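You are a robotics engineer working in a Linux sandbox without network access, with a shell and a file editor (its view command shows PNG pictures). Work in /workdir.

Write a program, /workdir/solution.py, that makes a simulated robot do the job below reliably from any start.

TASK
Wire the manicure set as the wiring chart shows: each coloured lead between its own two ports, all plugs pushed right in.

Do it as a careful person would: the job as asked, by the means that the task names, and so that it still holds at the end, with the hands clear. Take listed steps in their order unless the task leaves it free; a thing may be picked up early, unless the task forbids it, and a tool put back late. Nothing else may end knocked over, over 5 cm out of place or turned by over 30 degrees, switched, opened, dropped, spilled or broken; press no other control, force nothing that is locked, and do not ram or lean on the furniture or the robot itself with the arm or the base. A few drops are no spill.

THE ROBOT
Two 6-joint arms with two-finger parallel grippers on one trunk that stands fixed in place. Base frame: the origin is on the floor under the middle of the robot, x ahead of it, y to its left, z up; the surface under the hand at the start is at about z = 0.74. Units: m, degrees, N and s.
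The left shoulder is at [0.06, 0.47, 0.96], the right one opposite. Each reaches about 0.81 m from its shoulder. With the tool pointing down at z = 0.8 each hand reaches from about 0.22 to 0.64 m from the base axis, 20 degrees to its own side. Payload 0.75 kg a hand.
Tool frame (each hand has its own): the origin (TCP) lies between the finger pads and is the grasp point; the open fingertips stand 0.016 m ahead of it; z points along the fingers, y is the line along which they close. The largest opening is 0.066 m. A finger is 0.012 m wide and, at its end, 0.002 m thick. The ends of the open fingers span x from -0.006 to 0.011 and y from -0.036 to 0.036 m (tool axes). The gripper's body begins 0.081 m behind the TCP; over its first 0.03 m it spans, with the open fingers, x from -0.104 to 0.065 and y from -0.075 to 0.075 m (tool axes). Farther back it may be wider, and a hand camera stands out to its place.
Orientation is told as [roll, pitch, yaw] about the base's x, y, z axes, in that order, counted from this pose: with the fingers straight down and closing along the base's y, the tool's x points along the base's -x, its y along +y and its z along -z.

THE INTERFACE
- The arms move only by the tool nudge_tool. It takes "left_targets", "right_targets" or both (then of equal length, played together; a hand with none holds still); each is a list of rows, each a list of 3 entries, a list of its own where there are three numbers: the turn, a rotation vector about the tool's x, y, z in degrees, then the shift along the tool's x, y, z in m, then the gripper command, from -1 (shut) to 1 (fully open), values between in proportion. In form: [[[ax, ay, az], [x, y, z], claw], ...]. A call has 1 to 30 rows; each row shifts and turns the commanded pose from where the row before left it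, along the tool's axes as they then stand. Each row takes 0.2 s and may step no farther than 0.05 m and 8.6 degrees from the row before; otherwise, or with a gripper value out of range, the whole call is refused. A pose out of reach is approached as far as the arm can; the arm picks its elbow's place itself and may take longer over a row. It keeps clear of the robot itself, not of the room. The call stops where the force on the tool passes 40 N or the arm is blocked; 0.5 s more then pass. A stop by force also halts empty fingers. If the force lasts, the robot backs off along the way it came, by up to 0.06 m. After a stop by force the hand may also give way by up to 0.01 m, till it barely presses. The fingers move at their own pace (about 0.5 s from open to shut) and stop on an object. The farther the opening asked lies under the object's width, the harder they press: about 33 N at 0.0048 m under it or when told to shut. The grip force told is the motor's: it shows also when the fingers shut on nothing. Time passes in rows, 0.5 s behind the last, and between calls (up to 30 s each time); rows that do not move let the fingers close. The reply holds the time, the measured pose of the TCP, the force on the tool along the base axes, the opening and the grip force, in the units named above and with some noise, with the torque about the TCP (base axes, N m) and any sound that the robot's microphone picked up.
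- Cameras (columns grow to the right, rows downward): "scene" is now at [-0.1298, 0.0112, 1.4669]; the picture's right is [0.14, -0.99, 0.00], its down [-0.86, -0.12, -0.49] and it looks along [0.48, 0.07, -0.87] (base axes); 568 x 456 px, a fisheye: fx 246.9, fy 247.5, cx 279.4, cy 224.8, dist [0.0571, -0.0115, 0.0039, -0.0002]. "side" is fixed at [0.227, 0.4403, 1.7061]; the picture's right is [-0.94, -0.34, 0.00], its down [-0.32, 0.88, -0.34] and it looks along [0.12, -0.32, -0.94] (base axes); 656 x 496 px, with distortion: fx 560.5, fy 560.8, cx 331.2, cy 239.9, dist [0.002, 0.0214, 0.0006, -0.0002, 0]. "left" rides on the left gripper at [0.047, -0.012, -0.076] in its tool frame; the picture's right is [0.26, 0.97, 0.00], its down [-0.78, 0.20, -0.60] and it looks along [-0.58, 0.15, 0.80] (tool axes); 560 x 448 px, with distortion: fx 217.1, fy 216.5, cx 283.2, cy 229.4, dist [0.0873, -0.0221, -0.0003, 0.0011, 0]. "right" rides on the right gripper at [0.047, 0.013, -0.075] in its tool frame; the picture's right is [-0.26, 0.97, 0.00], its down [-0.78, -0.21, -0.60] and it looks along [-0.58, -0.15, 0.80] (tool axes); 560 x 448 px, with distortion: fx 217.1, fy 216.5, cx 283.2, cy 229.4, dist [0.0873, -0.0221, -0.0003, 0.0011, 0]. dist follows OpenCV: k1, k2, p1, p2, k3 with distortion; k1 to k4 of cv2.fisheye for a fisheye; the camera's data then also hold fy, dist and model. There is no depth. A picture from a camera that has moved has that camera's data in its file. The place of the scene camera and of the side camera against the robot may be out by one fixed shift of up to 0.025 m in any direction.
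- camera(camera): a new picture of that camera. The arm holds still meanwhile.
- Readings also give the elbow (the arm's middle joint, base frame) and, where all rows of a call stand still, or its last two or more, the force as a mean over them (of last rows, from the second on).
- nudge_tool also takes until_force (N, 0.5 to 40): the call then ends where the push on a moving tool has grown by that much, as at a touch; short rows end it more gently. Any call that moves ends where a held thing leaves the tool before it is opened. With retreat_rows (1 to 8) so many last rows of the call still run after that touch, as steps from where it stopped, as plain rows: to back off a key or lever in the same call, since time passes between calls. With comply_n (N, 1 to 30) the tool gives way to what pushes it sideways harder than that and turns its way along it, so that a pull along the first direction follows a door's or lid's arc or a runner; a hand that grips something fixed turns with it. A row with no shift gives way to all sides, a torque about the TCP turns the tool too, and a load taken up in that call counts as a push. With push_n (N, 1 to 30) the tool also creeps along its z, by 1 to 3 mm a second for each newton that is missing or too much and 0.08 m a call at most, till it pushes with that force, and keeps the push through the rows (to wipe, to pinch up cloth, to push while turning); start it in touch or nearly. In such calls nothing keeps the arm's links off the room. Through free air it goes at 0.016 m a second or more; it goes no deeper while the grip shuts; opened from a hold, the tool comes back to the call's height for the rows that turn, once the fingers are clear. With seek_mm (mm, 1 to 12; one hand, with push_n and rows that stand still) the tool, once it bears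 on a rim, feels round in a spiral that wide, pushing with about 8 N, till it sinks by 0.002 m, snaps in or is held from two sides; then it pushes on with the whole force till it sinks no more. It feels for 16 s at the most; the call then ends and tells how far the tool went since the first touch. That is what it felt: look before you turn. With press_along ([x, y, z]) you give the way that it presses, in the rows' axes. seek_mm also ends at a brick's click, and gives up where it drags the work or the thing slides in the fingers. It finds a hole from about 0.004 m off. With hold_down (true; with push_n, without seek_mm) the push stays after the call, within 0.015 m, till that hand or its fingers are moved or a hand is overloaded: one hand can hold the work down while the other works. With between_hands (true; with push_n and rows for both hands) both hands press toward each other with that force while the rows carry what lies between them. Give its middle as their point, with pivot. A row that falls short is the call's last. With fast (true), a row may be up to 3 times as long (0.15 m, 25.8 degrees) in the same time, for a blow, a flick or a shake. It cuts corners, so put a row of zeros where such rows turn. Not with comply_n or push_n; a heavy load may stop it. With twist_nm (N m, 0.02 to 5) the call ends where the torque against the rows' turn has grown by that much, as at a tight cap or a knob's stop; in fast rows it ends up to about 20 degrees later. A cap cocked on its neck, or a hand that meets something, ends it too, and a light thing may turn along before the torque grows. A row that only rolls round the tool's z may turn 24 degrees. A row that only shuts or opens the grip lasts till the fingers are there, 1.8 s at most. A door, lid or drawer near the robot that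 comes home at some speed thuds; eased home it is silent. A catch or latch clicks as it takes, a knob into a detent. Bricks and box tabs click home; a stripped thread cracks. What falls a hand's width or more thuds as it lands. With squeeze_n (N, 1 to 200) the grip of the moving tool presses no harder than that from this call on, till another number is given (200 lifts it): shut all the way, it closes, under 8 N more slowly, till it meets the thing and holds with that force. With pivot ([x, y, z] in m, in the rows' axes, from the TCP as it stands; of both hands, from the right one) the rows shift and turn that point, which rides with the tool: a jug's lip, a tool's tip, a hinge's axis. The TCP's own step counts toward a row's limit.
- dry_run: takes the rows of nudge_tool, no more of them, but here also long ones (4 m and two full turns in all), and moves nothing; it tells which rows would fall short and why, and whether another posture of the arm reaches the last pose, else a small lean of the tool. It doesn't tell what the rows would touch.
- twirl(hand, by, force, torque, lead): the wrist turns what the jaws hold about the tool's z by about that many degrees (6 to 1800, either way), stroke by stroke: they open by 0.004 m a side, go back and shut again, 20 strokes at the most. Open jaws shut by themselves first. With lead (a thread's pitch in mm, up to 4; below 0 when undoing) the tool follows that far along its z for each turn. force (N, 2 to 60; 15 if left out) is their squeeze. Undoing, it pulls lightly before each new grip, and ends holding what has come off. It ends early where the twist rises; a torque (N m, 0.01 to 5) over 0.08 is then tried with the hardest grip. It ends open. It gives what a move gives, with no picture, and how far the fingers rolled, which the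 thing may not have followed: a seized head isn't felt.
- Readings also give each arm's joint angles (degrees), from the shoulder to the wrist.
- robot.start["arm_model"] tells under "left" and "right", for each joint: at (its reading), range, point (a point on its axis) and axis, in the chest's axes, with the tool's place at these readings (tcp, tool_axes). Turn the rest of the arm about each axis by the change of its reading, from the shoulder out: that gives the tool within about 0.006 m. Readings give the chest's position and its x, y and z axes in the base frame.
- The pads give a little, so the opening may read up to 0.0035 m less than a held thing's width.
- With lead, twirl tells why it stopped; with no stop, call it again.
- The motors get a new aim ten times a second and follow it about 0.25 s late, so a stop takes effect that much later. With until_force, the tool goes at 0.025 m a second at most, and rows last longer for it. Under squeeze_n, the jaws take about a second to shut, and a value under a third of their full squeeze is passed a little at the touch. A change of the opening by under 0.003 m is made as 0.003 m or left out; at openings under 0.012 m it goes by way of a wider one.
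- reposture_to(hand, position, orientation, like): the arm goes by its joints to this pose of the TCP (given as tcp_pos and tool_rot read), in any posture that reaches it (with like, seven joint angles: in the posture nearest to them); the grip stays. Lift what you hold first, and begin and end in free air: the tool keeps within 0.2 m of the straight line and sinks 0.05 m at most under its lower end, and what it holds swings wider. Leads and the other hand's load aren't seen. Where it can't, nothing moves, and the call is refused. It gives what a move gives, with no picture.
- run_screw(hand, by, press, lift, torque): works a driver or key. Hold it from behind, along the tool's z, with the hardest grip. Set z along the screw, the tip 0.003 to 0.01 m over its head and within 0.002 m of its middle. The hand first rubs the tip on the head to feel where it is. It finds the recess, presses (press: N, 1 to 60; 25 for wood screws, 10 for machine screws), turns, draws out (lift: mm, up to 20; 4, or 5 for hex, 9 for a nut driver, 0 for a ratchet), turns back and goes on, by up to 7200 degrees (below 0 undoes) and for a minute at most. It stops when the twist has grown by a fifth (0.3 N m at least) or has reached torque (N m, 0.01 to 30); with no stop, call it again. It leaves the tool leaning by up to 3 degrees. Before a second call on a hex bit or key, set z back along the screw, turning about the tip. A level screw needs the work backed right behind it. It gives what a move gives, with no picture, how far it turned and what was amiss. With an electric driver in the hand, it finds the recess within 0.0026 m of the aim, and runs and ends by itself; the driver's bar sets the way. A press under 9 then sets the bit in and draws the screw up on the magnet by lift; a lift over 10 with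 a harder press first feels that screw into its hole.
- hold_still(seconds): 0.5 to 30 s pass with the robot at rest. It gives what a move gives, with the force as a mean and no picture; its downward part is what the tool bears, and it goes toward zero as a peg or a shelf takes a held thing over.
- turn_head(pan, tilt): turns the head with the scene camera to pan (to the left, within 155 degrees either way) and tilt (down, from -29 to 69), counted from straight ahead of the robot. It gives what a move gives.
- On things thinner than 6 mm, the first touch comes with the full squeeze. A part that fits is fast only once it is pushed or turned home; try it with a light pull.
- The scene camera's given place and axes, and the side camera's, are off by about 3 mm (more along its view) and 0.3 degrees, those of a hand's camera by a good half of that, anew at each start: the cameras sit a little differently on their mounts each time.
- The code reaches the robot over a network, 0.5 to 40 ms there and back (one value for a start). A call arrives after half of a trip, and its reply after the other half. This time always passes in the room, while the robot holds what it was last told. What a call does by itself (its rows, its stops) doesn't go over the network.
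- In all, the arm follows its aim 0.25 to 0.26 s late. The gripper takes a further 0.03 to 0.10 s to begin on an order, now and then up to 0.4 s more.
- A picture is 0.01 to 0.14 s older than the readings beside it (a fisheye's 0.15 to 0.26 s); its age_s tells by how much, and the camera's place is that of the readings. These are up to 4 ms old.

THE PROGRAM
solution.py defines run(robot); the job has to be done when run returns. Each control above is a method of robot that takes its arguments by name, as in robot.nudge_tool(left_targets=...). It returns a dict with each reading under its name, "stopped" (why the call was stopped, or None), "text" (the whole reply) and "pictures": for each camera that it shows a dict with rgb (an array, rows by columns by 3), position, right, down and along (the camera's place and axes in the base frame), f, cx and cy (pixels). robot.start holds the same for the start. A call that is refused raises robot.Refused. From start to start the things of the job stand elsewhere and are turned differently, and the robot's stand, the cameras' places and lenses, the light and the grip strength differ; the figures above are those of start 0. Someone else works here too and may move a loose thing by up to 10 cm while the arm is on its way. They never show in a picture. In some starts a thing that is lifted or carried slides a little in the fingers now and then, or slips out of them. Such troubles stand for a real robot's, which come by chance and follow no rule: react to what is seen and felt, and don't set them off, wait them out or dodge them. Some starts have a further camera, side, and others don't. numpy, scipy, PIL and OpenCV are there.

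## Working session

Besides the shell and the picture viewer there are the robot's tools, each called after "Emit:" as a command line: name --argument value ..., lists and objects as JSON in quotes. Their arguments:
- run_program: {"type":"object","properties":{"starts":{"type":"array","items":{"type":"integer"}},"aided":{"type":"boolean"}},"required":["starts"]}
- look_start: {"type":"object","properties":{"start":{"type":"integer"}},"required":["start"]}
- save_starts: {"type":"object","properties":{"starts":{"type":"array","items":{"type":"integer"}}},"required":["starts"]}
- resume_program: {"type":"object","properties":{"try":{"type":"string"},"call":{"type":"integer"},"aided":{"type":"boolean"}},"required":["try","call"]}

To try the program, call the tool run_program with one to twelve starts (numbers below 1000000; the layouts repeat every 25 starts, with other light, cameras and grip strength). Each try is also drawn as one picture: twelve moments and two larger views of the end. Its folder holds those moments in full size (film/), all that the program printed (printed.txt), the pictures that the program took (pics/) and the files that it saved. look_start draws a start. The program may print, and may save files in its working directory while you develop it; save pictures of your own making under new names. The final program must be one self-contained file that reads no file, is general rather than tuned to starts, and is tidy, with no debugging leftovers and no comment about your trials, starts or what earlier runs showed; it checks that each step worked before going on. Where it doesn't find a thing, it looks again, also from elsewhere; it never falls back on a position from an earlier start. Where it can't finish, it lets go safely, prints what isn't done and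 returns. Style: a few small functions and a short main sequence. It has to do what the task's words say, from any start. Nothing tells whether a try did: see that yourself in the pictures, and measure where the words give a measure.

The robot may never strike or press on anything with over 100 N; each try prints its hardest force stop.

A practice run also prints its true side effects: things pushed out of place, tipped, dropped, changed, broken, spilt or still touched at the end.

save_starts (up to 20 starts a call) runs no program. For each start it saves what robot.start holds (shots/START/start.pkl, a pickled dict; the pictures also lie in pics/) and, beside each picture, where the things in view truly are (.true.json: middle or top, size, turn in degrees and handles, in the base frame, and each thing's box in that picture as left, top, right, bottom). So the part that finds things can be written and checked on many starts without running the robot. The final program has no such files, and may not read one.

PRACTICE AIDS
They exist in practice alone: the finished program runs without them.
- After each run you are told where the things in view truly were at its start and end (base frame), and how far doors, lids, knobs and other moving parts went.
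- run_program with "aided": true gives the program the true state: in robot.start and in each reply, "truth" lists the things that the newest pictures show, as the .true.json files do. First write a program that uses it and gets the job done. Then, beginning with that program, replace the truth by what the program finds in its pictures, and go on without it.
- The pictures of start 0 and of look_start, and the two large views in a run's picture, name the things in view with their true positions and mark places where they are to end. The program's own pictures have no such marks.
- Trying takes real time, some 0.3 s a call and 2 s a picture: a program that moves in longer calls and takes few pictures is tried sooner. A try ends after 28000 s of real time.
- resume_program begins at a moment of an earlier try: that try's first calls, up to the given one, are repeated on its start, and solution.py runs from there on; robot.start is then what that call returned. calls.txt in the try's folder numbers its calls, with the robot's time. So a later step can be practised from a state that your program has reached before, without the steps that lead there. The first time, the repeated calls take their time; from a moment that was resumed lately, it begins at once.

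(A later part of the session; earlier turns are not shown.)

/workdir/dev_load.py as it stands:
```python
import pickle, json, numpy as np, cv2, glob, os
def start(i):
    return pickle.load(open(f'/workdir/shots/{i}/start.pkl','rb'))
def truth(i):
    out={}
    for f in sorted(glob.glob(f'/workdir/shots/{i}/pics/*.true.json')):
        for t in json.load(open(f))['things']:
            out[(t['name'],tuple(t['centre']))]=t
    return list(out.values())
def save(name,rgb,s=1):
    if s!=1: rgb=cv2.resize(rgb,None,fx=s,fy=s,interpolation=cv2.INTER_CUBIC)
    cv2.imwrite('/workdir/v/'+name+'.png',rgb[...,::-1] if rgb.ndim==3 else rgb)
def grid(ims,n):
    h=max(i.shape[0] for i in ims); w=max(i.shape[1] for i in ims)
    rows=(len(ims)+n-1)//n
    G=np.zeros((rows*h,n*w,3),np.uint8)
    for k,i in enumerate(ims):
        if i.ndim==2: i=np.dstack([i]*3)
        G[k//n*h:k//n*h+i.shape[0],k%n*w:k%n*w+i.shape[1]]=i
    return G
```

View /workdir/v/g1.png

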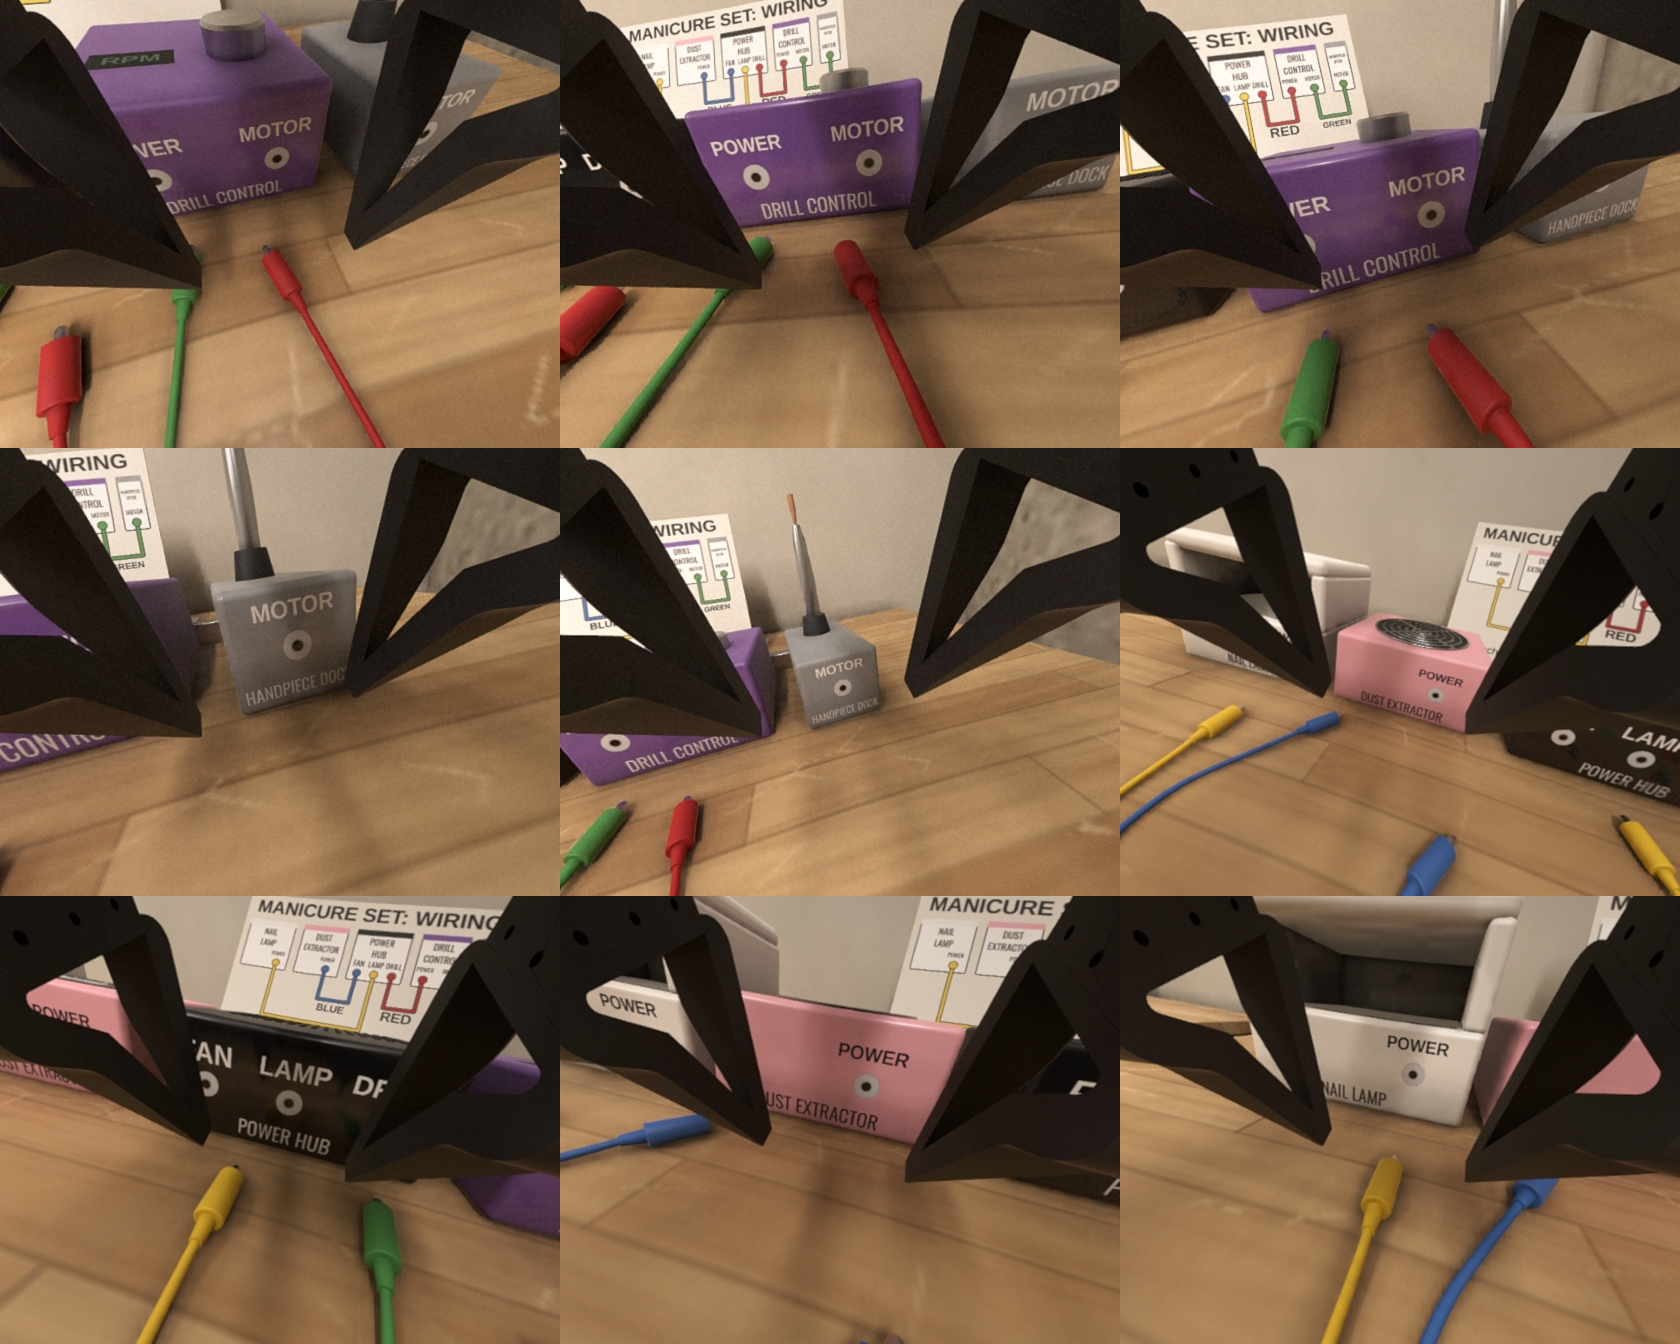

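```bash
cd /workdir; cat > dev_kin.py <<'E'
import numpy as np
from scipy.spatial.transform import Rotation as Rot
R0=np.diag([-1.,1,-1])
def rot(r,p,y): return Rot.from_euler('xyz',[r,p,y],degrees=True).as_matrix()@R0
J6=[0,1,3,4,5,6]
class Kin:
    def __init__(s,m):
        s.at=np.radians(m['at'])[J6]; s.pt=np.array(m['point'])[J6]+[0,0,.96]; a=np.array(m['axis'])[J6]; s.ax=a/np.linalg.norm(a,axis=1)[:,None]
        s.tcp=np.array(m['tcp'])+[0,0,.96]; s.R=Rot.from_matrix(np.array(m['tool_axes']).T).as_matrix()
    def fk(s,q):
        R=np.eye(3);t=np.zeros(3);A=[];P=[]
        for i in range(6):
            A.append(R@s.ax[i]);P.append(R@s.pt[i]+t)
            Ri=Rot.from_rotvec(s.ax[i]*(q[i]-s.at[i])).as_matrix()
            t=t+R@(s.pt[i]-Ri@s.pt[i]);R=R@Ri
        p=R@s.tcp+t;A=np.array(A);P=np.array(P)
        return p,R@s.R,np.vstack([np.cross(A,p-P).T,A.T])
    def ik(s,p,R,q):
        q=q.copy()
        for _ in range(20):
            a,B,J=s.fk(q); e=np.r_[p-a,Rot.from_matrix(R@B.T).as_rotvec()]
            q+=np.linalg.solve(J,e)
            if abs(e).max()<1e-7:break
        return q
E
python3 -c "
from dev_load import *
from dev_kin import *
import re
np.set_printoptions(precision=2,suppress=True,linewidth=200)
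L=pickle.load(open('runs/003_start0/log.pkl','rb'))
s=start(0);K={h:Kin(s['arm_model'][h]) for h in('left','right')}
M=[r for r in L if 't' in r][1:]
C=[l for l in open('runs/003_start0/printed.txt') if ' cmd ' in l]
qp=None
for r,l in zip(M,C):
    h=l.split()[0]; v=[np.array(x.split(),float) for x in re.findall(r'\[([^\]]*)\]',l)[:2]]
    q=np.radians(r[h+'_joint angles'])[J6]
    pm,Rm=np.array(r[h+'_tcp_pos']),rot(*r[h+'_tool_rot'])
    qm=K[h].ik(pm,Rm,q);qc=K[h].ik(v[0],rot(*v[1]),q)
    J=K[h].fk(qm)[2]; tau=J.T@np.r_[r[h+'_contact_force'],r[h+'_wrist_torque']]
    print(h[0],'fkerr',(K[h].fk(q)[0]-pm)*1e3,'move',np.degrees(qc-qp) if qp is not None else '','lag',np.degrees(qc-qm),'tau',tau); qp=qc
print(M[-1]['text'])
"
```

```text
r fkerr [-0.02 -0.01  0.02] move  lag [ 0.12 -1.29  0.53 -0.04 -0.46  0.24] tau [-0.64  0.09 -4.65 -0.43 -3.2  -0.07]
r fkerr [ 0.    0.06 -0.24] move [-0.  0. -0.  0.  0. -0.] lag [ 0.11 -1.07  0.09 -0.01 -0.1   0.22] tau [-0.3  -0.15 -4.97 -0.24 -3.25 -0.05]
r fkerr [0.27 0.16 0.43] move [ 0. -0.  0. -0. -0.  0.] lag [ 0.09 -1.05  0.07 -0.01 -0.11  0.19] tau [ 0.09  0.02 -4.59 -0.13 -3.05 -0.1 ]
r fkerr [0.27 0.16 0.33] move [ 0.07  0.15 -0.23  0.    0.09  0.07] lag [ 0.16 -0.89 -0.16 -0.01 -0.03  0.36] tau [-0.55  1.68  0.03 -0.31 -0.77 -0.03]
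r fkerr [-0.18  0.28  0.13] move [ 0.07  0.15 -0.24  0.    0.09  0.07] lag [ 0.18 -0.75 -0.34 -0.01  0.01  0.39] tau [ 0.13  3.07  2.78 -0.06  0.43 -0.09]
r fkerr [0.43 0.15 0.3 ] move [ 0.07  0.15 -0.24  0.    0.09  0.07] lag [ 0.18 -0.64 -0.45 -0.01  0.01  0.39] tau [-0.22  2.78  2.69 -0.24  0.42 -0.07]
r fkerr [-0.14  0.1  -0.07] move [ 0.07  0.15 -0.24  0.    0.09  0.07] lag [ 0.11 -0.43 -0.41 -0.01  0.12  0.31] tau [ 0.2   2.88  3.41 -0.04  0.92 -0.05]
r fkerr [0.27 0.15 0.28] move [ 0.07  0.15 -0.24  0.    0.09  0.07] lag [ 0.13 -0.32 -0.46 -0.01  0.06  0.34] tau [-0.08  2.43  3.24 -0.17  1.02 -0.08]
r fkerr [ 0.04  0.08 -0.08] move [ 0.07  0.15 -0.24  0.    0.09  0.07] lag [ 0.13 -0.1  -0.44 -0.04  0.04  0.35] tau [-0.28  2.25  3.34 -0.29  1.17 -0.09]
r fkerr [ 0.04  0.05 -0.2 ] move [-0.   -0.07 -0.09 -0.    0.16  0.  ] lag [ 0.13 -0.23 -0.31 -0.04  0.04  0.35] tau [-0.22  2.55  3.8  -0.21  1.38 -0.06]
r fkerr [ 0.16 -0.27 -0.51] move [-0.   -0.07 -0.09 -0.    0.16  0.  ] lag [ 0.1  -0.26 -0.31 -0.04  0.07  0.31] tau [-0.24  2.46  3.73 -0.2   1.35 -0.04]
r fkerr [0.44 0.09 0.55] move [-0.   -0.07 -0.09 -0.    0.16  0.  ] lag [ 0.11 -0.31 -0.39 -0.07  0.06  0.33] tau [-0.23  2.04  2.46 -0.26  0.61 -0.08]
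r fkerr [ 0.16 -0.33  0.04] move [-0.   -0.07 -0.09 -0.    0.16  0.  ] lag [ 0.11 -0.37 -0.29 -0.07  0.03  0.33] tau [-0.09  2.7   3.25 -0.13  0.91 -0.06]
r fkerr [0.38 0.11 0.7 ] move [-0.   -0.07 -0.09 -0.    0.16  0.  ] lag [ 0.09 -0.46 -0.3  -0.01  0.03  0.3 ] tau [-0.21  2.83  3.31 -0.21  0.9  -0.07]
r fkerr [ 0.19 -0.19  0.31] move [-0.   -0.07 -0.09 -0.    0.16  0.  ] lag [ 0.13 -0.54 -0.3  -0.1   0.06  0.37] tau [-0.05  2.52  3.1  -0.15  0.86 -0.07]
r fkerr [-0.17 -0.08  0.03] move [ -9.05  16.79  -6.78  -0.   -10.    -9.06] lag [-0.01  0.88 -0.37 -0.24 -0.43  0.22] tau [ 0.27  1.52  5.16  0.01  3.39 -0.02]
r fkerr [0.55 0.04 0.33] move [  7.71  -5.76  23.17 -49.14 -32.69  34.84] lag [ 0.03 -1.49  0.74 -0.62 -0.59 -0.01] tau [ 0.68  1.78 -3.19 -0.33 -1.72  0.02]
r fkerr [-0.17 -0.06 -0.35] move [ -1.21   4.25 -11.44   7.14  11.91   3.18] lag [-0.2   1.05 -0.83  0.55  0.67 -0.34] tau [-0.73  0.37  4.11  0.5   2.06 -0.09]
r fkerr [-0.18 -0.11 -0.36] move [-11.03 -11.59  23.49 -15.3  -13.36   8.19] lag [-0.34 -1.17  0.46 -0.21  0.07 -0.35] tau [ 1.07  1.31 -3.05 -0.26 -1.53  0.06]
r fkerr [-0.04  0.2   0.08] move [  8.88 -15.35   9.26   9.48   8.17  -2.94] lag [ 0.21 -0.83  0.27  0.3   0.54 -0.56] tau [ 0.52  1.51 -2.66 -0.42 -1.87 -0.04]
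l fkerr [-0.18  0.42 -0.29] move [-16.37 -11.37  16.25  -7.11 -11.23  -6.1 ] lag [ 0.39  0.76  0.64 -1.5  -0.78  0.94] tau [-0.26 -1.34 -1.26 -0.19  0.26  0.02]
l fkerr [-0.06 -0.27 -0.1 ] move [ 17.01  36.08 -44.51  10.9   14.02   2.12] lag [ 0.09  0.38 -0.52  0.5  -0.15 -0.56] tau [-1.01  0.03  3.48  0.36  1.74 -0.07]
l fkerr [ 0.26 -0.04 -0.1 ] move [-21.78 -15.53  31.54 -32.42 -19.62  16.34] lag [-0.55 -1.45  0.69 -1.59 -0.69  0.94] tau [ 0.57  1.26 -2.75 -0.25 -0.71  0.03]
l fkerr [-0.32  0.01 -0.38] move [ -43.33   -6.23   12.8  -147.44   -7.19  109.38] lag [-11.82  -1.06   0.4  -48.29   2.03  37.76] tau [ 0.66  1.92 -1.34  0.01  0.49  0.05]
t: 28.3
left_tcp_pos: [0.4043, 0.4713, 0.7847]
left_tool_rot: [0.5, -29.1, -0.1]
left_contact_force: [7.1, -2.1, -9.9]
left_wrist_torque: [0.02, -0.24, 0.07]
left_opening: 0.066
left_gripper_force: 0.1
left_joint angles: [0.1, 14.3, 0.0, 143.1, -175.5, 6.4, 175.5]
left_elbow: [0.1921, 0.4699, 1.2361]
left hand out of reach, approached as far as the arm can: row 7 (row 7: joint 4, 6 at its end (1 is at the shoulder); short by 0.02 m and 1.0 degrees)
right_tcp_pos: [0.3498, -0.22, 0.8468]
right_tool_rot: [0.0, -29.8, -0.3]
right_contact_force: [5.8, 6.0, -6.6]
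right_wrist_torque: [0.16, -0.05, 0.08]
right_opening: 0.066
right_gripper_force: 0.1
right_joint angles: [52.7, 10.8, 0.0, 127.4, -48.0, 32.2, 92.2]
right_elbow: [0.129, -0.3791, 1.2439]
left joints allow a turn about the tool's z of: [350.0, 0.0]
chest position: [-0.0001, -0.0001, 0.96]
chest axes: [[1.0, 0.0, 0.0], [0.0, 1.0, 0.0], [0.0, 0.0, 1.0]]
head pan, tilt: [0.1, 48.0]
```

```bash
cd /workdir; fc-list 2>/dev/null | head; python3 -c "
import PIL; from PIL import ImageFont, features; print(PIL.__version__, features.check('freetype2'))"; pip list 2>/dev/null
cat > lib0.py <<'E'
import pickle, time, os
class Arm0:
    def __init__(s,robot,h,log):
        s.robot=robot;s.h=h;s.log=log;s.K=Kin(robot.start['arm_model'][h]);s.r=robot.start
        s.p=np.array(s.r[h+'_tcp_pos']);s.R=rot(*s.r[h+'_tool_rot']);s.g=1;s.qc=s.q()
    def pose(s): return np.array(s.r[s.h+'_tcp_pos']),rot(*s.r[s.h+'_tool_rot'])
    def q(s): return np.radians(s.r[s.h+'_joint angles'])[J6]
    def go(s,p,R,g=None,step=.03,hold=0,quiet=False,**kw):
        if g is not None:s.g=g
        p0,Ra=s.p,s.R; p=np.array(p,float)
        rv=Rot.from_matrix(Ra.T@R).as_rotvec(degrees=True)
        n=int(max(1,np.ceil(np.linalg.norm(p-p0)/step),np.ceil(np.linalg.norm(rv)/6)))
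        rows=[];Rc=Ra
        for i in range(n):
            rows.append([(rv/n).tolist(),(Rc.T@(p-p0)/n).tolist(),s.g]); Rc=Rc@Rot.from_rotvec(rv/n,degrees=True).as_matrix()
        rows+=[[[0,0,0],[0,0,0],s.g]]*hold
        h=s.h
        s.r=r=s.robot.nudge_tool(**{h+'_targets':rows},**kw)
        s.p,s.R=p,R; s.qc=s.K.ik(p,R,s.q())
        if not quiet: print(h,'cmd',p.round(4),Rot.from_matrix(R@R0).as_euler('xyz',degrees=True).round(1),'got',r[h+'_tcp_pos'],r[h+'_tool_rot'],r[h+'_contact_force'],r[h+'_opening'],r['stopped'],r['t'],[l for l in r['text'].split('\n') if 'reach' in l or 'sound' in l or 'heard' in l])
        s.log.append(dict(r,hand=h,qc=s.qc,pc=p,Rc=R)); return r
    def goq(s,q,**kw):
        p,R,_=s.K.fk(q); return s.go(p,R,**kw)
    def cam(s,c=None,tag=''):
        r=s.robot.camera(camera=c or s.h); s.log.append(dict(s.r,pictures=r['pictures'],truth=r.get('truth'),hand=s.h,tag=tag)); return r
E
cat > exp.py <<'E'
def run(robot):
    LOG=[]
    R=Arm0(robot,'right',LOG);L=Arm0(robot,'left',LOG)
    R.go([.42,-.1,.86],rot(0,-20,0))
    print(robot.dry_run(right_targets=[[[0,0,0],[0,0,0],1]]))
    print(robot.dry_run(right_targets=[[[0,0,0],[-.6,0,0],1]]))
    for A,P,T in((R,[.42,-.1,.86],-20),(L,[.42,.33,.86],0)):
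        A.go(P,rot(0,T,0))
        q0=A.qc.copy()
        for d in [.5,1,1.5,2,2.5,3,3.1,3.2,3.3,3.4,3.4,3.4,3,2.6,2.2,1.8,1.4,1,.6,.2,-.2,-.6,-1,-1.1,-1.2,-1.3,-1.3,-1.3,1,1,2,2,-2,-2,0,0]:
            A.goq(q0+np.radians(d)*np.array([1,1,-1,1,1,1]),quiet=True); LOG[-1]['tag']=d
    pickle.dump(LOG,open('log.pkl','wb'))
E
cat dev_kin.py lib0.py exp.py > solution.py
```

```text
12.3.0 True
```

Emit:
run_program --starts '[9]'

```text
start 9: the program ran to its end; ended at 57 s after 77 calls; force stops 0; side effects: none; picture: runs/004_start9/film.png
truly, at the start (base frame, m): yellow lead middle [0.263, 0.284, 0.733]; yellow plug middle [0.385, 0.457, 0.747], turned -87.0 degrees; yellow plug middle [0.4, 0.122, 0.747], turned -88.0 degrees; blue lead middle [0.324, 0.305, 0.743]; blue plug middle [0.436, 0.325, 0.747], turned -118.0 degrees; blue plug middle [0.371, 0.201, 0.747], turned -118.0 degrees; green lead middle [0.363, -0.04, 0.743]; green plug middle [0.441, 0.042, 0.747], turned -72.0 degrees; green plug middle [0.474, -0.062, 0.747], turned -72.0 degrees; red lead middle [0.308, -0.273, 0.743]; red plug middle [0.367, -0.176, 0.747], turned -60.0 degrees; red plug middle [0.421, -0.272, 0.747], turned -60.0 degrees; drill control middle [0.605, -0.135, 0.79], turned -90.0 degrees; power hub middle [0.586, 0.073, 0.783], turned -89.0 degrees; dust extractor middle [0.605, 0.275, 0.784], turned -90.0 degrees; handpiece dock middle [0.598, -0.27, 0.848], turned -87.0 degrees
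truly, at the end (base frame, m): yellow lead middle [0.263, 0.284, 0.733]; yellow plug middle [0.385, 0.457, 0.747], turned -87.0 degrees; yellow plug middle [0.4, 0.122, 0.747], turned -88.0 degrees; blue lead middle [0.324, 0.305, 0.743]; blue plug middle [0.436, 0.325, 0.747], turned -118.0 degrees; blue plug middle [0.371, 0.201, 0.747], turned -118.0 degrees; green lead middle [0.363, -0.04, 0.743]; green plug middle [0.441, 0.042, 0.747], turned -72.0 degrees; green plug middle [0.474, -0.062, 0.747], turned -72.0 degrees; red lead middle [0.308, -0.273, 0.743]; red plug middle [0.367, -0.176, 0.747], turned -60.0 degrees; red plug middle [0.421, -0.272, 0.747], turned -60.0 degrees; drill control middle [0.605, -0.135, 0.79], turned -90.0 degrees; dust extractor middle [0.605, 0.275, 0.784], turned -90.0 degrees; nail lamp middle [0.594, 0.49, 0.816], turned -87.0 degrees; handpiece dock middle [0.598, -0.27, 0.848], turned -87.0 degrees
right cmd [ 0.42 -0.1   0.86] [  0. -20.   0.] got [0.4182, -0.0965, 0.8685] [1.1, -20.2, -0.3] [2.2, 4.5, 5.7] 0.0659 None 1.8 []
{'stopped': None, 'text': 'every row is in reach', 'every row is in reach': '', 'pictures': {}}
{'stopped': None, 'text': 'right hand would fall short: row 1 (row 1: the arm is stretched; short by 0.425 m and 0.0 degrees; no clear posture reaches the last pose from here)', 'right hand would fall short': 'row 1 (row 1: the arm is stretched; short by 0.425 m and 0.0 degrees; no clear posture reaches the last pose from here)', 'pictures': {}}
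right cmd [ 0.42 -0.1   0.86] [  0. -20.   0.] got [0.4182, -0.0973, 0.8667] [1.0, -20.3, -0.2] [3.1, 5.5, 5.6] 0.0659 None 2.5 []
left cmd [0.42 0.33 0.86] [0. 0. 0.] got [0.4224, 0.3254, 0.8673] [-0.3, -0.4, 0.0] [2.7, -1.2, 7.3] 0.0659 None 30.6 []
```

```bash
cd /workdir; python3 -c "
from dev_load import *
from dev_kin import *
np.set_printoptions(precision=2,suppress=True,linewidth=200,floatmode='fixed',sign=' ')
L=pickle.load(open('runs/004_start9/log.pkl','rb'))
s=start(9);K={h:Kin(s['arm_model'][h]) for h in('left','right')}
for r in L:
    h=r['hand']
    q=np.radians(r[h+'_joint angles'])[J6]
    pm,Rm=np.array(r[h+'_tcp_pos']),rot(*r[h+'_tool_rot'])
    qm=K[h].ik(pm,Rm,q);qc=r['qc']
    print(h[0],'%5s'%r.get('tag'),'lag',np.degrees(qc-q),'ik-q',np.degrees(qm-q),'perr',(r['pc']-pm)*1e3,r[h+'_contact_force'])
"
```

```text
r  None lag [-0.26  0.95  0.05 -0.52 -0.11  0.14] ik-q [-0.02 -0.04  0.02  0.05 -0.06  0.02] perr [ 1.80 -3.50 -8.50] [2.2, 4.5, 5.7]
r  None lag [-0.26  0.95 -0.25 -0.42  0.29  0.04] ik-q [-0.03  0.02  0.03 -0.09  0.01  0.06] perr [ 1.80 -2.70 -6.70] [3.1, 5.5, 5.6]
r   0.5 lag [-0.06  0.85 -0.75  0.08  0.19 -0.16] ik-q [-0.05 -0.01 -0.03  0.06  0.00 -0.13] perr [ 1.37  1.45 -3.88] [-9.5, -14.9, 0.6]
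r     1 lag [-0.06  1.05 -1.15  0.38  0.69 -0.56] ik-q [-0.00 -0.06  0.01  0.06  0.09 -0.12] perr [ 1.58  1.86 -4.25] [-10.6, -14.5, -0.6]
r   1.5 lag [ 0.04  1.05 -1.05 -0.02  0.59  0.14] ik-q [-0.05 -0.01  0.02 -0.00  0.01 -0.01] perr [ 1.12  2.03 -4.03] [-11.2, -15.8, -0.2]
r     2 lag [-0.16  0.95 -0.75  0.38  0.39 -0.36] ik-q [-0.03  0.07  0.00 -0.05  0.08  0.09] perr [ 0.99  0.96 -4.30] [-10.0, -14.9, -0.6]
r   2.5 lag [ 0.04  0.85 -0.65  0.08 -0.01 -0.06] ik-q [-0.00 -0.04  0.04  0.01 -0.08  0.05] perr [ 0.79  1.95 -4.37] [-10.9, -15.7, 0.5]
r     3 lag [ 0.04  1.15 -0.95  0.28  0.39  0.04] ik-q [-0.05 -0.04 -0.02  0.04  0.03 -0.13] perr [ 0.03  2.20 -6.03] [-7.4, -10.4, 2.5]
r   3.1 lag [ 0.04  1.25 -1.05  0.38  0.49  0.04] ik-q [ 0.00  0.06  0.01 -0.01 -0.05 -0.02] perr [ 0.17  2.10 -5.62] [-7.7, -11.6, 2.9]
r   3.2 lag [ 0.04  0.85 -0.65  0.18  0.39 -0.16] ik-q [ 0.03 -0.03  0.02 -0.03  0.08  0.01] perr [ 0.20  1.11 -4.61] [-10.8, -14.9, -0.7]
r   3.3 lag [ 0.14  0.85 -0.45  0.28  0.19 -0.06] ik-q [ 0.07  0.03  0.07 -0.07 -0.03  0.05] perr [-0.86  1.31 -4.91] [-12.0, -15.9, 0.2]
r   3.4 lag [ 0.14  0.85 -0.45  0.08  0.29  0.04] ik-q [ 0.01  0.07  0.01  0.04 -0.01  0.03] perr [-0.83  0.81 -4.70] [-11.3, -15.7, -0.5]
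r   3.4 lag [ 0.14  0.75 -0.45  0.08  0.29  0.04] ik-q [ 0.02 -0.01 -0.05  0.04  0.03  0.04] perr [-0.83  0.61 -4.80] [-10.3, -14.3, 0.3]
r   3.4 lag [ 0.14  0.75 -0.35  0.08  0.29  0.04] ik-q [ 0.02  0.01 -0.03  0.05  0.09  0.02] perr [-0.93  0.41 -5.00] [-8.9, -14.2, 1.1]
r     3 lag [-0.26  0.35  0.05 -0.32 -0.21  0.04] ik-q [-0.07 -0.04 -0.01 -0.03 -0.05 -0.02] perr [ 1.63 -1.90 -3.53] [-3.9, -4.7, 0.4]
r   2.6 lag [-0.26 -0.05  0.45 -0.12 -0.61 -0.16] ik-q [ 0.03 -0.03  0.05 -0.00 -0.07 -0.04] perr [ 1.74 -2.03 -1.56] [0.1, 1.0, 1.0]
r   2.2 lag [-0.16 -0.45  0.55 -0.32 -0.31  0.04] ik-q [ 0.01 -0.03 -0.04 -0.08  0.10  0.08] perr [ 0.81 -2.10  1.11] [7.8, 11.6, 1.4]
r   1.8 lag [-0.16 -0.75  0.75 -0.62 -0.51  0.44] ik-q [-0.01  0.03  0.11 -0.01 -0.06  0.10] perr [ 1.85 -1.98  4.39] [8.0, 12.0, 0.3]
r   1.4 lag [-0.16 -1.15  0.65 -0.42 -0.51  0.04] ik-q [-0.01 -0.02  0.06  0.09 -0.06 -0.08] perr [ 2.13 -1.10  7.67] [10.2, 15.7, -1.9]
r     1 lag [-0.16 -1.25  0.25 -0.22 -0.11 -0.06] ik-q [ 0.02  0.05 -0.05  0.08 -0.05 -0.02] perr [ 2.48 -0.64 10.45] [7.5, 11.2, -4.8]
r   0.6 lag [-0.16 -1.25  0.45 -0.22 -0.21 -0.06] ik-q [ 0.01  0.08 -0.04  0.02  0.07 -0.05] perr [ 1.88 -0.71  9.73] [12.1, 17.3, -3.1]
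r   0.2 lag [-0.06 -1.55  0.75 -0.62 -0.61  0.24] ik-q [ 0.01 -0.02  0.02 -0.01 -0.07 -0.10] perr [ 1.84 -0.60 10.61] [7.1, 10.2, -4.8]
r  -0.2 lag [-0.06 -1.55  0.95 -0.62 -0.81  0.44] ik-q [ 0.00  0.04 -0.06  0.06  0.03 -0.02] perr [ 1.45 -0.91  9.89] [12.3, 17.1, -3.4]
r  -0.6 lag [-0.16 -1.55  0.95 -0.72 -0.71  0.34] ik-q [ 0.03 -0.02  0.09 -0.12  0.04  0.07] perr [ 2.32 -1.35 10.07] [11.8, 16.9, -3.1]
r    -1 lag [-0.06 -1.55  0.85 -0.62 -0.61  0.44] ik-q [ 0.05  0.03  0.00 -0.04 -0.03  0.03] perr [ 1.55 -1.21 10.46] [12.7, 15.4, -2.9]
r  -1.1 lag [-0.16 -1.65  0.85 -0.22 -0.61  0.14] ik-q [-0.00  0.01 -0.05  0.02  0.04 -0.02] perr [ 1.09 -1.08 10.65] [12.2, 15.8, -3.6]
r  -1.2 lag [-0.26 -1.65  0.85 -0.32 -0.61  0.04] ik-q [-0.00  0.04 -0.04 -0.10  0.05  0.07] perr [ 1.74 -1.55 10.95] [10.8, 15.0, -4.1]
r  -1.3 lag [-0.16 -1.55  0.95 -0.42 -0.71 -0.06] ik-q [ 0.03 -0.04  0.04 -0.04  0.03  0.00] perr [ 1.48 -1.42  9.35] [12.1, 16.7, -3.6]
r  -1.3 lag [-0.16 -1.45  0.85 -0.32 -0.71 -0.06] ik-q [-0.02  0.02 -0.01  0.06 -0.01 -0.04] perr [ 1.28 -1.02  9.35] [8.3, 12.3, -3.5]
r  -1.3 lag [-0.16 -1.45  0.85 -0.32 -0.71 -0.06] ik-q [-0.02  0.02 -0.01  0.07  0.00 -0.05] perr [ 1.28 -1.02  9.25] [8.0, 11.5, -3.5]
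r     1 lag [ 0.14  0.55  0.15 -0.02 -0.31  0.64] ik-q [-0.05  0.01  0.03  0.02 -0.07  0.06] perr [-1.82  0.56 -5.25] [-11.8, -15.8, -0.1]
r     1 lag [ 0.14  0.55  0.15 -0.12 -0.31  0.34] ik-q [-0.05  0.06 -0.10  0.06  0.04 -0.06] perr [-1.72  0.26 -5.35] [-8.6, -14.1, 0.5]
r     2 lag [ 0.24  0.75 -0.25 -0.22  0.09  0.64] ik-q [ 0.00  0.05 -0.06  0.04  0.07  0.04] perr [-1.11  0.86 -5.00] [-10.7, -15.2, -0.5]
r     2 lag [ 0.24  0.65 -0.15 -0.32 -0.01  0.64] ik-q [ 0.03 -0.01  0.02 -0.07 -0.04  0.07] perr [-1.01  0.66 -4.80] [-10.8, -15.3, 0.0]
r    -2 lag [-0.16 -1.35  0.65 -0.42 -0.41 -0.16] ik-q [ 0.04  0.02  0.08 -0.01 -0.02 -0.01] perr [ 2.11 -1.35  9.82] [12.9, 16.1, -2.8]
r    -2 lag [-0.16 -1.35  0.45 -0.42 -0.21 -0.16] ik-q [ 0.02 -0.02 -0.06 -0.01  0.15 -0.02] perr [ 2.11 -1.05  9.82] [12.8, 14.9, -2.4]
r     0 lag [ 0.14  0.65 -0.65  0.18  0.39  0.24] ik-q [ 0.04 -0.01  0.06  0.02 -0.10 -0.02] perr [ 0.10  1.60 -2.40] [-9.5, -13.4, -0.9]
r     0 lag [ 0.04  0.65 -0.65  0.18  0.39  0.14] ik-q [ 0.05 -0.02  0.02  0.01 -0.02 -0.03] perr [ 0.70  1.00 -2.70] [-9.7, -11.8, -0.7]
l  None lag [-0.45  0.42  0.93 -0.18 -0.92 -0.30] ik-q [-0.01 -0.01 -0.09 -0.02  0.05  0.05] perr [-2.40  4.60 -7.30] [2.7, -1.2, 7.3]
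l   0.5 lag [ 0.05  0.62  0.43 -0.08 -0.12  0.30] ik-q [-0.00  0.02  0.04  0.00 -0.04  0.12] perr [-3.09  1.10 -5.72] [-0.7, 0.9, 5.4]
l     1 lag [ 0.25  0.62 -0.07 -0.28  0.08  0.50] ik-q [ 0.04 -0.01  0.00  0.05 -0.05 -0.05] perr [-1.24 -0.01 -3.94] [-11.0, 4.8, 0.1]
l   1.5 lag [ 0.05  0.52 -0.27  0.02  0.28 -0.20] ik-q [ 0.01  0.04 -0.03 -0.03  0.04 -0.04] perr [-0.36 -0.32 -2.25] [-13.8, 5.9, 0.0]
l     2 lag [ 0.15  0.52 -0.47 -0.08  0.48  0.30] ik-q [ 0.03  0.02 -0.02  0.04  0.06  0.01] perr [ 0.26 -0.63 -1.46] [-14.3, 6.7, 0.0]
l   2.5 lag [ 0.25  0.62 -0.57 -0.18  0.38  0.70] ik-q [-0.01 -0.04 -0.02 -0.04 -0.02  0.10] perr [ 0.22 -1.65 -2.16] [-13.0, 7.2, 0.2]
l     3 lag [ 0.35  0.72 -0.57 -0.18  0.48  0.40] ik-q [ 0.02 -0.01 -0.03  0.00  0.08 -0.04] perr [-0.09 -1.86 -2.65] [-13.4, 8.0, -0.4]
l   3.1 lag [ 0.15  0.72 -0.67 -0.08  0.48  0.30] ik-q [-0.03 -0.03 -0.02  0.02 -0.12 -0.01] perr [ 0.20 -1.20 -2.29] [-13.1, 6.1, 0.6]
l   3.2 lag [ 0.25  0.52 -0.47 -0.38  0.28  0.40] ik-q [-0.01 -0.04 -0.02 -0.02 -0.00  0.02] perr [ 0.38 -1.04 -1.93] [-13.8, 6.8, -1.1]
l   3.3 lag [ 0.25  0.62 -0.47 -0.28  0.38  0.50] ik-q [-0.03 -0.05  0.06 -0.03  0.04  0.01] perr [ 0.27 -1.49 -2.37] [-11.2, 6.4, -0.2]
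l   3.4 lag [ 0.15  0.72 -0.57 -0.18  0.48  0.60] ik-q [-0.02 -0.02  0.02 -0.03  0.04  0.02] perr [ 0.45 -1.03 -2.50] [-13.0, 7.1, 0.1]
l   3.4 lag [ 0.15  0.72 -0.57 -0.18  0.38  0.60] ik-q [-0.00  0.01 -0.05 -0.03 -0.02  0.04] perr [ 0.25 -0.83 -2.60] [-13.2, 7.2, 0.4]
l   3.4 lag [ 0.15  0.72 -0.47 -0.18  0.38  0.60] ik-q [-0.04  0.00  0.05  0.08 -0.05 -0.05] perr [ 0.15 -0.73 -2.70] [-12.4, 6.5, 0.2]
l     3 lag [-0.05  0.32 -0.07 -0.38 -0.02  0.40] ik-q [-0.05  0.05 -0.06 -0.00  0.02 -0.01] perr [ 0.11  1.14 -1.85] [-6.0, 2.5, 0.6]
l   2.6 lag [-0.25 -0.18  0.33 -0.38 -0.32  0.00] ik-q [-0.01 -0.05  0.02 -0.03 -0.01  0.04] perr [ 0.42  2.71 -0.50] [4.5, -3.3, 1.7]
l   2.2 lag [-0.25 -0.58  0.53 -0.38 -0.22 -0.30] ik-q [ 0.04 -0.04  0.03 -0.05 -0.01  0.00] perr [-0.21  3.28  1.56] [10.1, -4.8, 1.2]
l   1.8 lag [-0.25 -0.98  0.73 -0.38 -0.62 -0.10] ik-q [ 0.03 -0.04 -0.02 -0.02 -0.00 -0.01] perr [ 0.22  3.15  3.12] [9.5, -5.7, -0.5]
l   1.4 lag [-0.25 -1.38  0.53 -0.58 -0.42 -0.10] ik-q [-0.01 -0.05 -0.01  0.02 -0.05  0.02] perr [ 1.51  3.02  6.69] [15.0, -7.4, -4.0]
l     1 lag [-0.15 -1.58  0.53 -0.58 -0.32  0.20] ik-q [ 0.01  0.02 -0.09  0.01  0.08 -0.04] perr [ 1.36  2.49  8.16] [14.5, -6.7, -3.8]
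l   0.6 lag [-0.25 -1.68  0.63 -0.48 -0.42 -0.20] ik-q [ 0.00  0.04 -0.04 -0.02  0.07 -0.06] perr [ 1.57  2.66  8.73] [15.1, -6.9, -4.1]
l   0.2 lag [-0.35 -1.68  0.63 -0.38 -0.52 -0.10] ik-q [-0.04  0.03 -0.01  0.01 -0.04 -0.04] perr [ 1.73  2.72  8.81] [15.6, -7.1, -3.3]
l  -0.2 lag [-0.35 -1.68  0.73 -0.38 -0.72 -0.30] ik-q [-0.01 -0.02 -0.04 -0.01  0.04  0.03] perr [ 1.76  2.88  7.89] [15.7, -6.5, -4.4]
l  -0.6 lag [-0.25 -1.78  0.83 -0.38 -0.82  0.10] ik-q [-0.05  0.01 -0.10  0.07  0.04 -0.02] perr [ 1.04  2.44  8.07] [16.5, -6.5, -5.0]
l    -1 lag [-0.15 -1.58  0.53 -0.38 -0.32  0.00] ik-q [ 0.06  0.00 -0.03  0.01  0.05  0.07] perr [ 1.28  2.19  8.26] [15.9, -5.9, -4.0]
l  -1.1 lag [-0.15 -1.48  0.53 -0.48 -0.42  0.00] ik-q [-0.00  0.02 -0.04  0.08  0.01 -0.04] perr [ 1.29  2.23  7.71] [14.5, -6.5, -4.7]
l  -1.2 lag [-0.05 -1.58  0.63 -0.58 -0.52  0.10] ik-q [ 0.03 -0.03 -0.00  0.08  0.03 -0.01] perr [ 1.29  2.06  7.75] [12.2, -5.7, -3.7]
l  -1.3 lag [-0.15 -1.48  0.43 -0.38 -0.22  0.20] ik-q [ 0.03 -0.01  0.02 -0.02 -0.02  0.04] perr [ 1.29  1.90  8.10] [15.0, -6.8, -3.7]
l  -1.3 lag [-0.05 -1.38  0.33 -0.38 -0.22  0.30] ik-q [ 0.05  0.05 -0.11 -0.02  0.05  0.06] perr [ 1.09  1.40  7.70] [14.4, -6.9, -3.5]
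l  -1.3 lag [-0.05 -1.38  0.33 -0.38 -0.12  0.30] ik-q [ 0.03  0.03 -0.09 -0.02  0.14  0.03] perr [ 1.09  1.20  7.70] [13.6, -5.5, -4.1]
l     1 lag [ 0.25  0.72 -0.17 -0.08 -0.12  0.30] ik-q [-0.01 -0.02  0.03  0.00  0.03  0.03] perr [-0.14 -1.61 -4.14] [-13.5, 6.7, -0.2]
l     1 lag [ 0.15  0.62 -0.17 -0.18 -0.12  0.20] ik-q [ 0.02  0.03 -0.13 -0.05  0.13  0.04] perr [-0.14 -0.51 -3.84] [-11.4, 6.1, 1.1]
l     2 lag [ 0.05  0.82 -0.47 -0.08  0.18  0.10] ik-q [-0.01  0.09 -0.06  0.04  0.03 -0.02] perr [ 0.66 -0.33 -3.26] [-14.4, 6.0, -0.4]
l     2 lag [ 0.05  0.72 -0.37 -0.18 -0.02  0.10] ik-q [ 0.03  0.06 -0.05 -0.01 -0.07  0.09] perr [ 0.76  0.07 -3.16] [-13.5, 5.2, 0.6]
l    -2 lag [-0.55 -1.58  0.83 -0.58 -1.02 -0.10] ik-q [-0.03  0.00 -0.04  0.01  0.03 -0.05] perr [ 2.31  4.55  6.93] [15.5, -6.4, -2.9]
l    -2 lag [-0.45 -1.38  0.73 -0.48 -0.82 -0.10] ik-q [-0.02  0.07 -0.08  0.03  0.10  0.00] perr [ 1.81  3.85  6.33] [15.1, -7.6, -4.7]
l     0 lag [-0.05  0.72 -0.67  0.02  0.18  0.10] ik-q [-0.01  0.01 -0.00  0.05  0.00  0.02] perr [ 2.40 -0.60 -1.90] [-13.6, 6.0, -1.6]
l     0 lag [-0.05  0.62 -0.47 -0.28 -0.12  0.00] ik-q [ 0.02 -0.02 -0.08 -0.05  0.06  0.04] perr [ 2.30  0.30 -2.60] [-11.8, 5.7, -1.4]
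```

```bash
cd /workdir; cat >> lib0.py <<'E'
    CEN=np.radians([0,-.35,.05,-.1,0,.1]); BAND=np.radians([.15,1.0,.5,.25,.35,.2])
    def qm(s):
        q=s.q(); return (q+s.K.ik(*s.pose(),q))/2
    def settle(s,p,R,tol=.0008,n=8,g=None,verbose=False,**kw):
        p=np.array(p,float)
        for k in range(n):
            q=s.qm(); qs=s.K.ik(p,R,q); e=qs-q; pm,Rm=s.pose()
            err=np.linalg.norm(p-pm); ae=np.degrees(Rot.from_matrix(R@Rm.T).magnitude())
            if verbose: print('   ',k,((p-pm)*1e3).round(1),round(ae,1),np.degrees(e).round(2))
            if err<tol and ae<.7 and g is None: break
            lag=s.qc-q-s.CEN; sg=np.sign(e)
            big=np.abs(e)>np.radians(2)
            new=np.where(big,sg*s.BAND,sg*np.maximum(.8*s.BAND,sg*lag))
            qc=np.where(np.abs(e)>np.radians(.06),qs+s.CEN+new,s.qc)
            s.goq(qc,quiet=True,g=g,**kw); g=None
        pm,Rm=s.pose()
        print(s.h,'settle',k,p.round(4),((p-pm)*1e3).round(1),s.r[s.h+'_tool_rot'],s.r[s.h+'_contact_force'],s.r[s.h+'_opening'],s.r['stopped'],s.r['t'])
E
cat > exp.py <<'E'
def run(robot):
    LOG=[]
    R=Arm0(robot,'right',LOG);L=Arm0(robot,'left',LOG)
    # look at the right gripper from the left hand
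    R.go([.40,.0,.90],rot(0,0,0),g=-.5)
    L.go([.36,.2,.95],rot(0,0,0)); 
    L.go([.38,.16,.95],rot(0,-45,-90)); L.cam()
    L.go([.38,.14,.90],rot(0,-60,-90)); L.cam()
    L.go([.35,.3,.98],rot(0,0,0)); 
    for T,(x,y,yaw) in((-15,(.474,-.062,18)),(-40,(.421,-.272,30))):
        Rg=rot(0,T,yaw); d=np.array([np.cos(np.radians(yaw)),np.sin(np.radians(yaw)),0])
        P=np.array([x,y,.747])-.004*d-.008*Rg[:,2]
        R.go(P+[0,0,.12],Rg,g=0);R.cam()
        R.settle(P+[0,0,.05],Rg,verbose=True);R.cam()
        R.settle(P+[0,0,.015],Rg,verbose=True);R.cam()
        R.settle(P,Rg,verbose=True);R.cam()
        R.go(R.p,R.R,g=-1,hold=3);R.cam()
        R.go(P+[0,0,.04],Rg);R.cam()
        Rg=rot(0,T,0)
        Q=np.array([.47,-.10,.775])-.008*Rg[:,2]
        if T==-40: Q[1]=-.18
        R.settle(Q,Rg,verbose=True);R.cam()
        R.settle(Q+[.02,0,0],Rg);R.cam()
        R.go(P+[0,0,.02],rot(0,T,yaw));R.go(P+[0,0,.005],rot(0,T,yaw));R.go(R.p,R.R,g=0,hold=3);R.go(P+[0,0,.1],R.R)
    pickle.dump(LOG,open('log.pkl','wb'))
E
cat dev_kin.py lib0.py exp.py > solution.py
```

```text
(no output)
```

Emit:
run_program --starts '[9]' --aided true

```text
start 9: the program ran to its end; ended at 89 s after 112 calls; force stops 0; side effects: none; picture: runs/005_start9/film.png
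truly, at the start (base frame, m): yellow lead middle [0.263, 0.284, 0.733]; yellow plug middle [0.385, 0.457, 0.747], turned -87.0 degrees; yellow plug middle [0.4, 0.122, 0.747], turned -88.0 degrees; blue lead middle [0.324, 0.305, 0.743]; blue plug middle [0.436, 0.325, 0.747], turned -118.0 degrees; blue plug middle [0.371, 0.201, 0.747], turned -118.0 degrees; green lead middle [0.363, -0.04, 0.743]; green plug middle [0.441, 0.042, 0.747], turned -72.0 degrees; green plug middle [0.474, -0.062, 0.747], turned -72.0 degrees; red lead middle [0.308, -0.273, 0.743]; red plug middle [0.367, -0.176, 0.747], turned -60.0 degrees; red plug middle [0.421, -0.272, 0.747], turned -60.0 degrees; drill control middle [0.605, -0.135, 0.79], turned -90.0 degrees; power hub middle [0.586, 0.073, 0.783], turned -89.0 degrees; dust extractor middle [0.605, 0.275, 0.784], turned -90.0 degrees; handpiece dock middle [0.598, -0.27, 0.848], turned -87.0 degrees
truly, at the end (base frame, m): yellow lead middle [0.263, 0.284, 0.733]; yellow plug middle [0.385, 0.457, 0.747], turned -87.0 degrees; yellow plug middle [0.4, 0.122, 0.747], turned -88.0 degrees; blue lead middle [0.324, 0.305, 0.743]; blue plug middle [0.436, 0.325, 0.747], turned -118.0 degrees; blue plug middle [0.371, 0.201, 0.747], turned -118.0 degrees; green lead middle [0.365, -0.048, 0.743]; green plug middle [0.441, 0.042, 0.747], turned -69.0 degrees; green plug middle [0.475, -0.069, 0.747], turned -70.0 degrees; red lead middle [0.308, -0.273, 0.743]; red plug middle [0.367, -0.176, 0.747], turned -60.0 degrees; red plug middle [0.421, -0.272, 0.747], turned -60.0 degrees; handpiece dock middle [0.598, -0.27, 0.848], turned -87.0 degrees; dust extractor middle [0.605, 0.275, 0.784], turned -90.0 degrees; drill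 control middle [0.605, -0.135, 0.79], turned -90.0 degrees; nail lamp middle [0.594, 0.49, 0.816], turned -87.0 degrees
 -39.5, 32.7] [4.6, 3.5, 0.9] 0.0336 None 61.6
    0 [  3.9 -17.5 -83.7] 2.4 [ -2.8   17.09   0.67   1.09 -18.23  -1.37]
    1 [ 10.5 -12.9 -68.2] 2.6 [ -3.06  15.11  -0.73  -4.31 -15.86   3.69]
    2 [  1.5 -18.6 -70.8] 0.8 [ -3.    14.27   0.79  -3.23 -15.29   0.97]
    3 [  1.3 -19.1 -71.2] 1.2 [ -2.88  14.28   0.85  -1.29 -15.2   -1.86]
    4 [  7.5 -16.9 -66.7] 2.7 [ -2.88  14.22   0.07   1.31 -15.47  -1.6 ]
    5 [  7.1 -13.9 -65.9] 2.6 [ -2.7   14.21  -0.17  -1.6  -15.27   1.48]
    6 [  2.4 -18.4 -70.4] 1.8 [ -2.7   14.23   0.59   0.87 -15.05  -1.76]
    7 [  1.4 -17.1 -70.3] 1.7 [ -2.71  14.21   0.66  -2.06 -15.05   1.36]
right settle 7 [ 0.4131 -0.2766  0.7531] [  5.4 -15.7 -67.7] [0.7, -39.2, 30.3] [5.1, 3.9, -0.4] 0.0336 None 67.5
right cmd [ 0.4044 -0.2817  0.7455] [  0.2 -38.6  29.9] got [0.4074, -0.2619, 0.8203] [0.6, -39.1, 30.2] [6.0, 2.8, -1.1] 0.0 None 69.0 []
right cmd [ 0.4131 -0.2766  0.7931] [  0. -40.  30.] got [0.4102, -0.2612, 0.8542] [0.5, -38.6, 30.1] [-3.0, -2.3, -9.7] 0.0 None 69.9 []
    0 [ 54.7  81.2 -73.1] 30.5 [   15.58    26.52   -26.32  1726.38    29.66 -1689.88]
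    1 [ 54.4  80.3 -74. ] 30.5 [   15.47    26.59   -26.18  2984.38   -27.63 -2947.99]
    2 [ 54.2  80.2 -74.4] 30.4 [   15.47    26.61   -26.13  1904.37   -27.6  -1867.98]
    3 [ 53.8  79.8 -74.7] 30.4 [   15.45    26.6    -26.06  2443.84    29.42 -2407.46]
    4 [ 53.6  79.6 -74.9] 30.4 [   15.45    26.65   -26.06  1903.56   -27.6  -1867.18]
    5 [ 53.4  79.4 -75.2] 30.4 [   15.44    26.66   -25.98  2263.23   -27.64 -2226.86]
    6 [ 53.5  79.2 -75.4] 30.4 [   15.42    26.67   -25.97  3702.24   -27.66 -3665.88]
    7 [ 53.4  79.1 -75.6] 30.4 [   15.41    26.68   -25.99  1722.26    29.46 -1685.91]
right settle 7 [ 0.4649 -0.18    0.7811] [ 53.2  78.9 -75.8] [0.5, -38.9, 30.2] [0.2, -0.8, -7.7] 0.0 None 75.7
right settle 7 [ 0.4849 -0.18    0.7811] [ 54.   68.2 -86. ] [0.6, -40.3, 30.0] [-6.7, -4.7, 3.4] 0.0 None 81.4
right cmd [ 0.4131 -0.2766  0.7731] [  0. -40.  30.] got [0.4157, -0.3654, 0.8607] [1.0, -40.8, 59.7] [-12.5, 0.9, 2.2] 0.0 None 84.7 []
right cmd [ 0.4131 -0.2766  0.7581] [  0. -40.  30.] got [0.4173, -0.3658, 0.8478] [0.7, -41.0, 60.7] [-1.8, -0.3, 6.0] 0.0 None 85.4 []
right cmd [ 0.4131 -0.2766  0.7581] [  0. -40.  30.] got [0.4173, -0.3658, 0.8475] [0.8, -41.0, 60.6] [1.6, 0.1, -0.7] 0.033 None 87.3 []
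right cmd [ 0.4131 -0.2766  0.8531] [  0. -40.  30.] got [0.4145, -0.366, 0.9288] [2.7, -40.2, 58.8] [-1.7, 1.9, -8.9] 0.033 None 88.6 []
```

```bash
cd /workdir; cat > show.py <<'E'
import sys
from dev_load import *
d=sorted(glob.glob('runs/*'))[-1] if len(sys.argv)<2 or sys.argv[1]=='-' else glob.glob('runs/'+sys.argv[1]+'*')[0]
L=pickle.load(open(d+'/log.pkl','rb'))
ims=[np.ascontiguousarray(p['rgb'][::-1,::-1]) if c in('left','right') else p['rgb'].copy() for r in L for c,p in r['pictures'].items()]
for k,i in enumerate(ims): cv2.putText(i,str(k),(5,25),0,.8,(255,255,0),2)
print(d,len(ims))
sel=eval(sys.argv[2]) if len(sys.argv)>2 else range(min(12,len(ims)))
save('g1',grid([ims[k] for k in sel],3))
E
python3 show.py - "[0,1,2,4,5,6,7,8,9,14,16,17]"
```

```text
runs/005_start9 18
```

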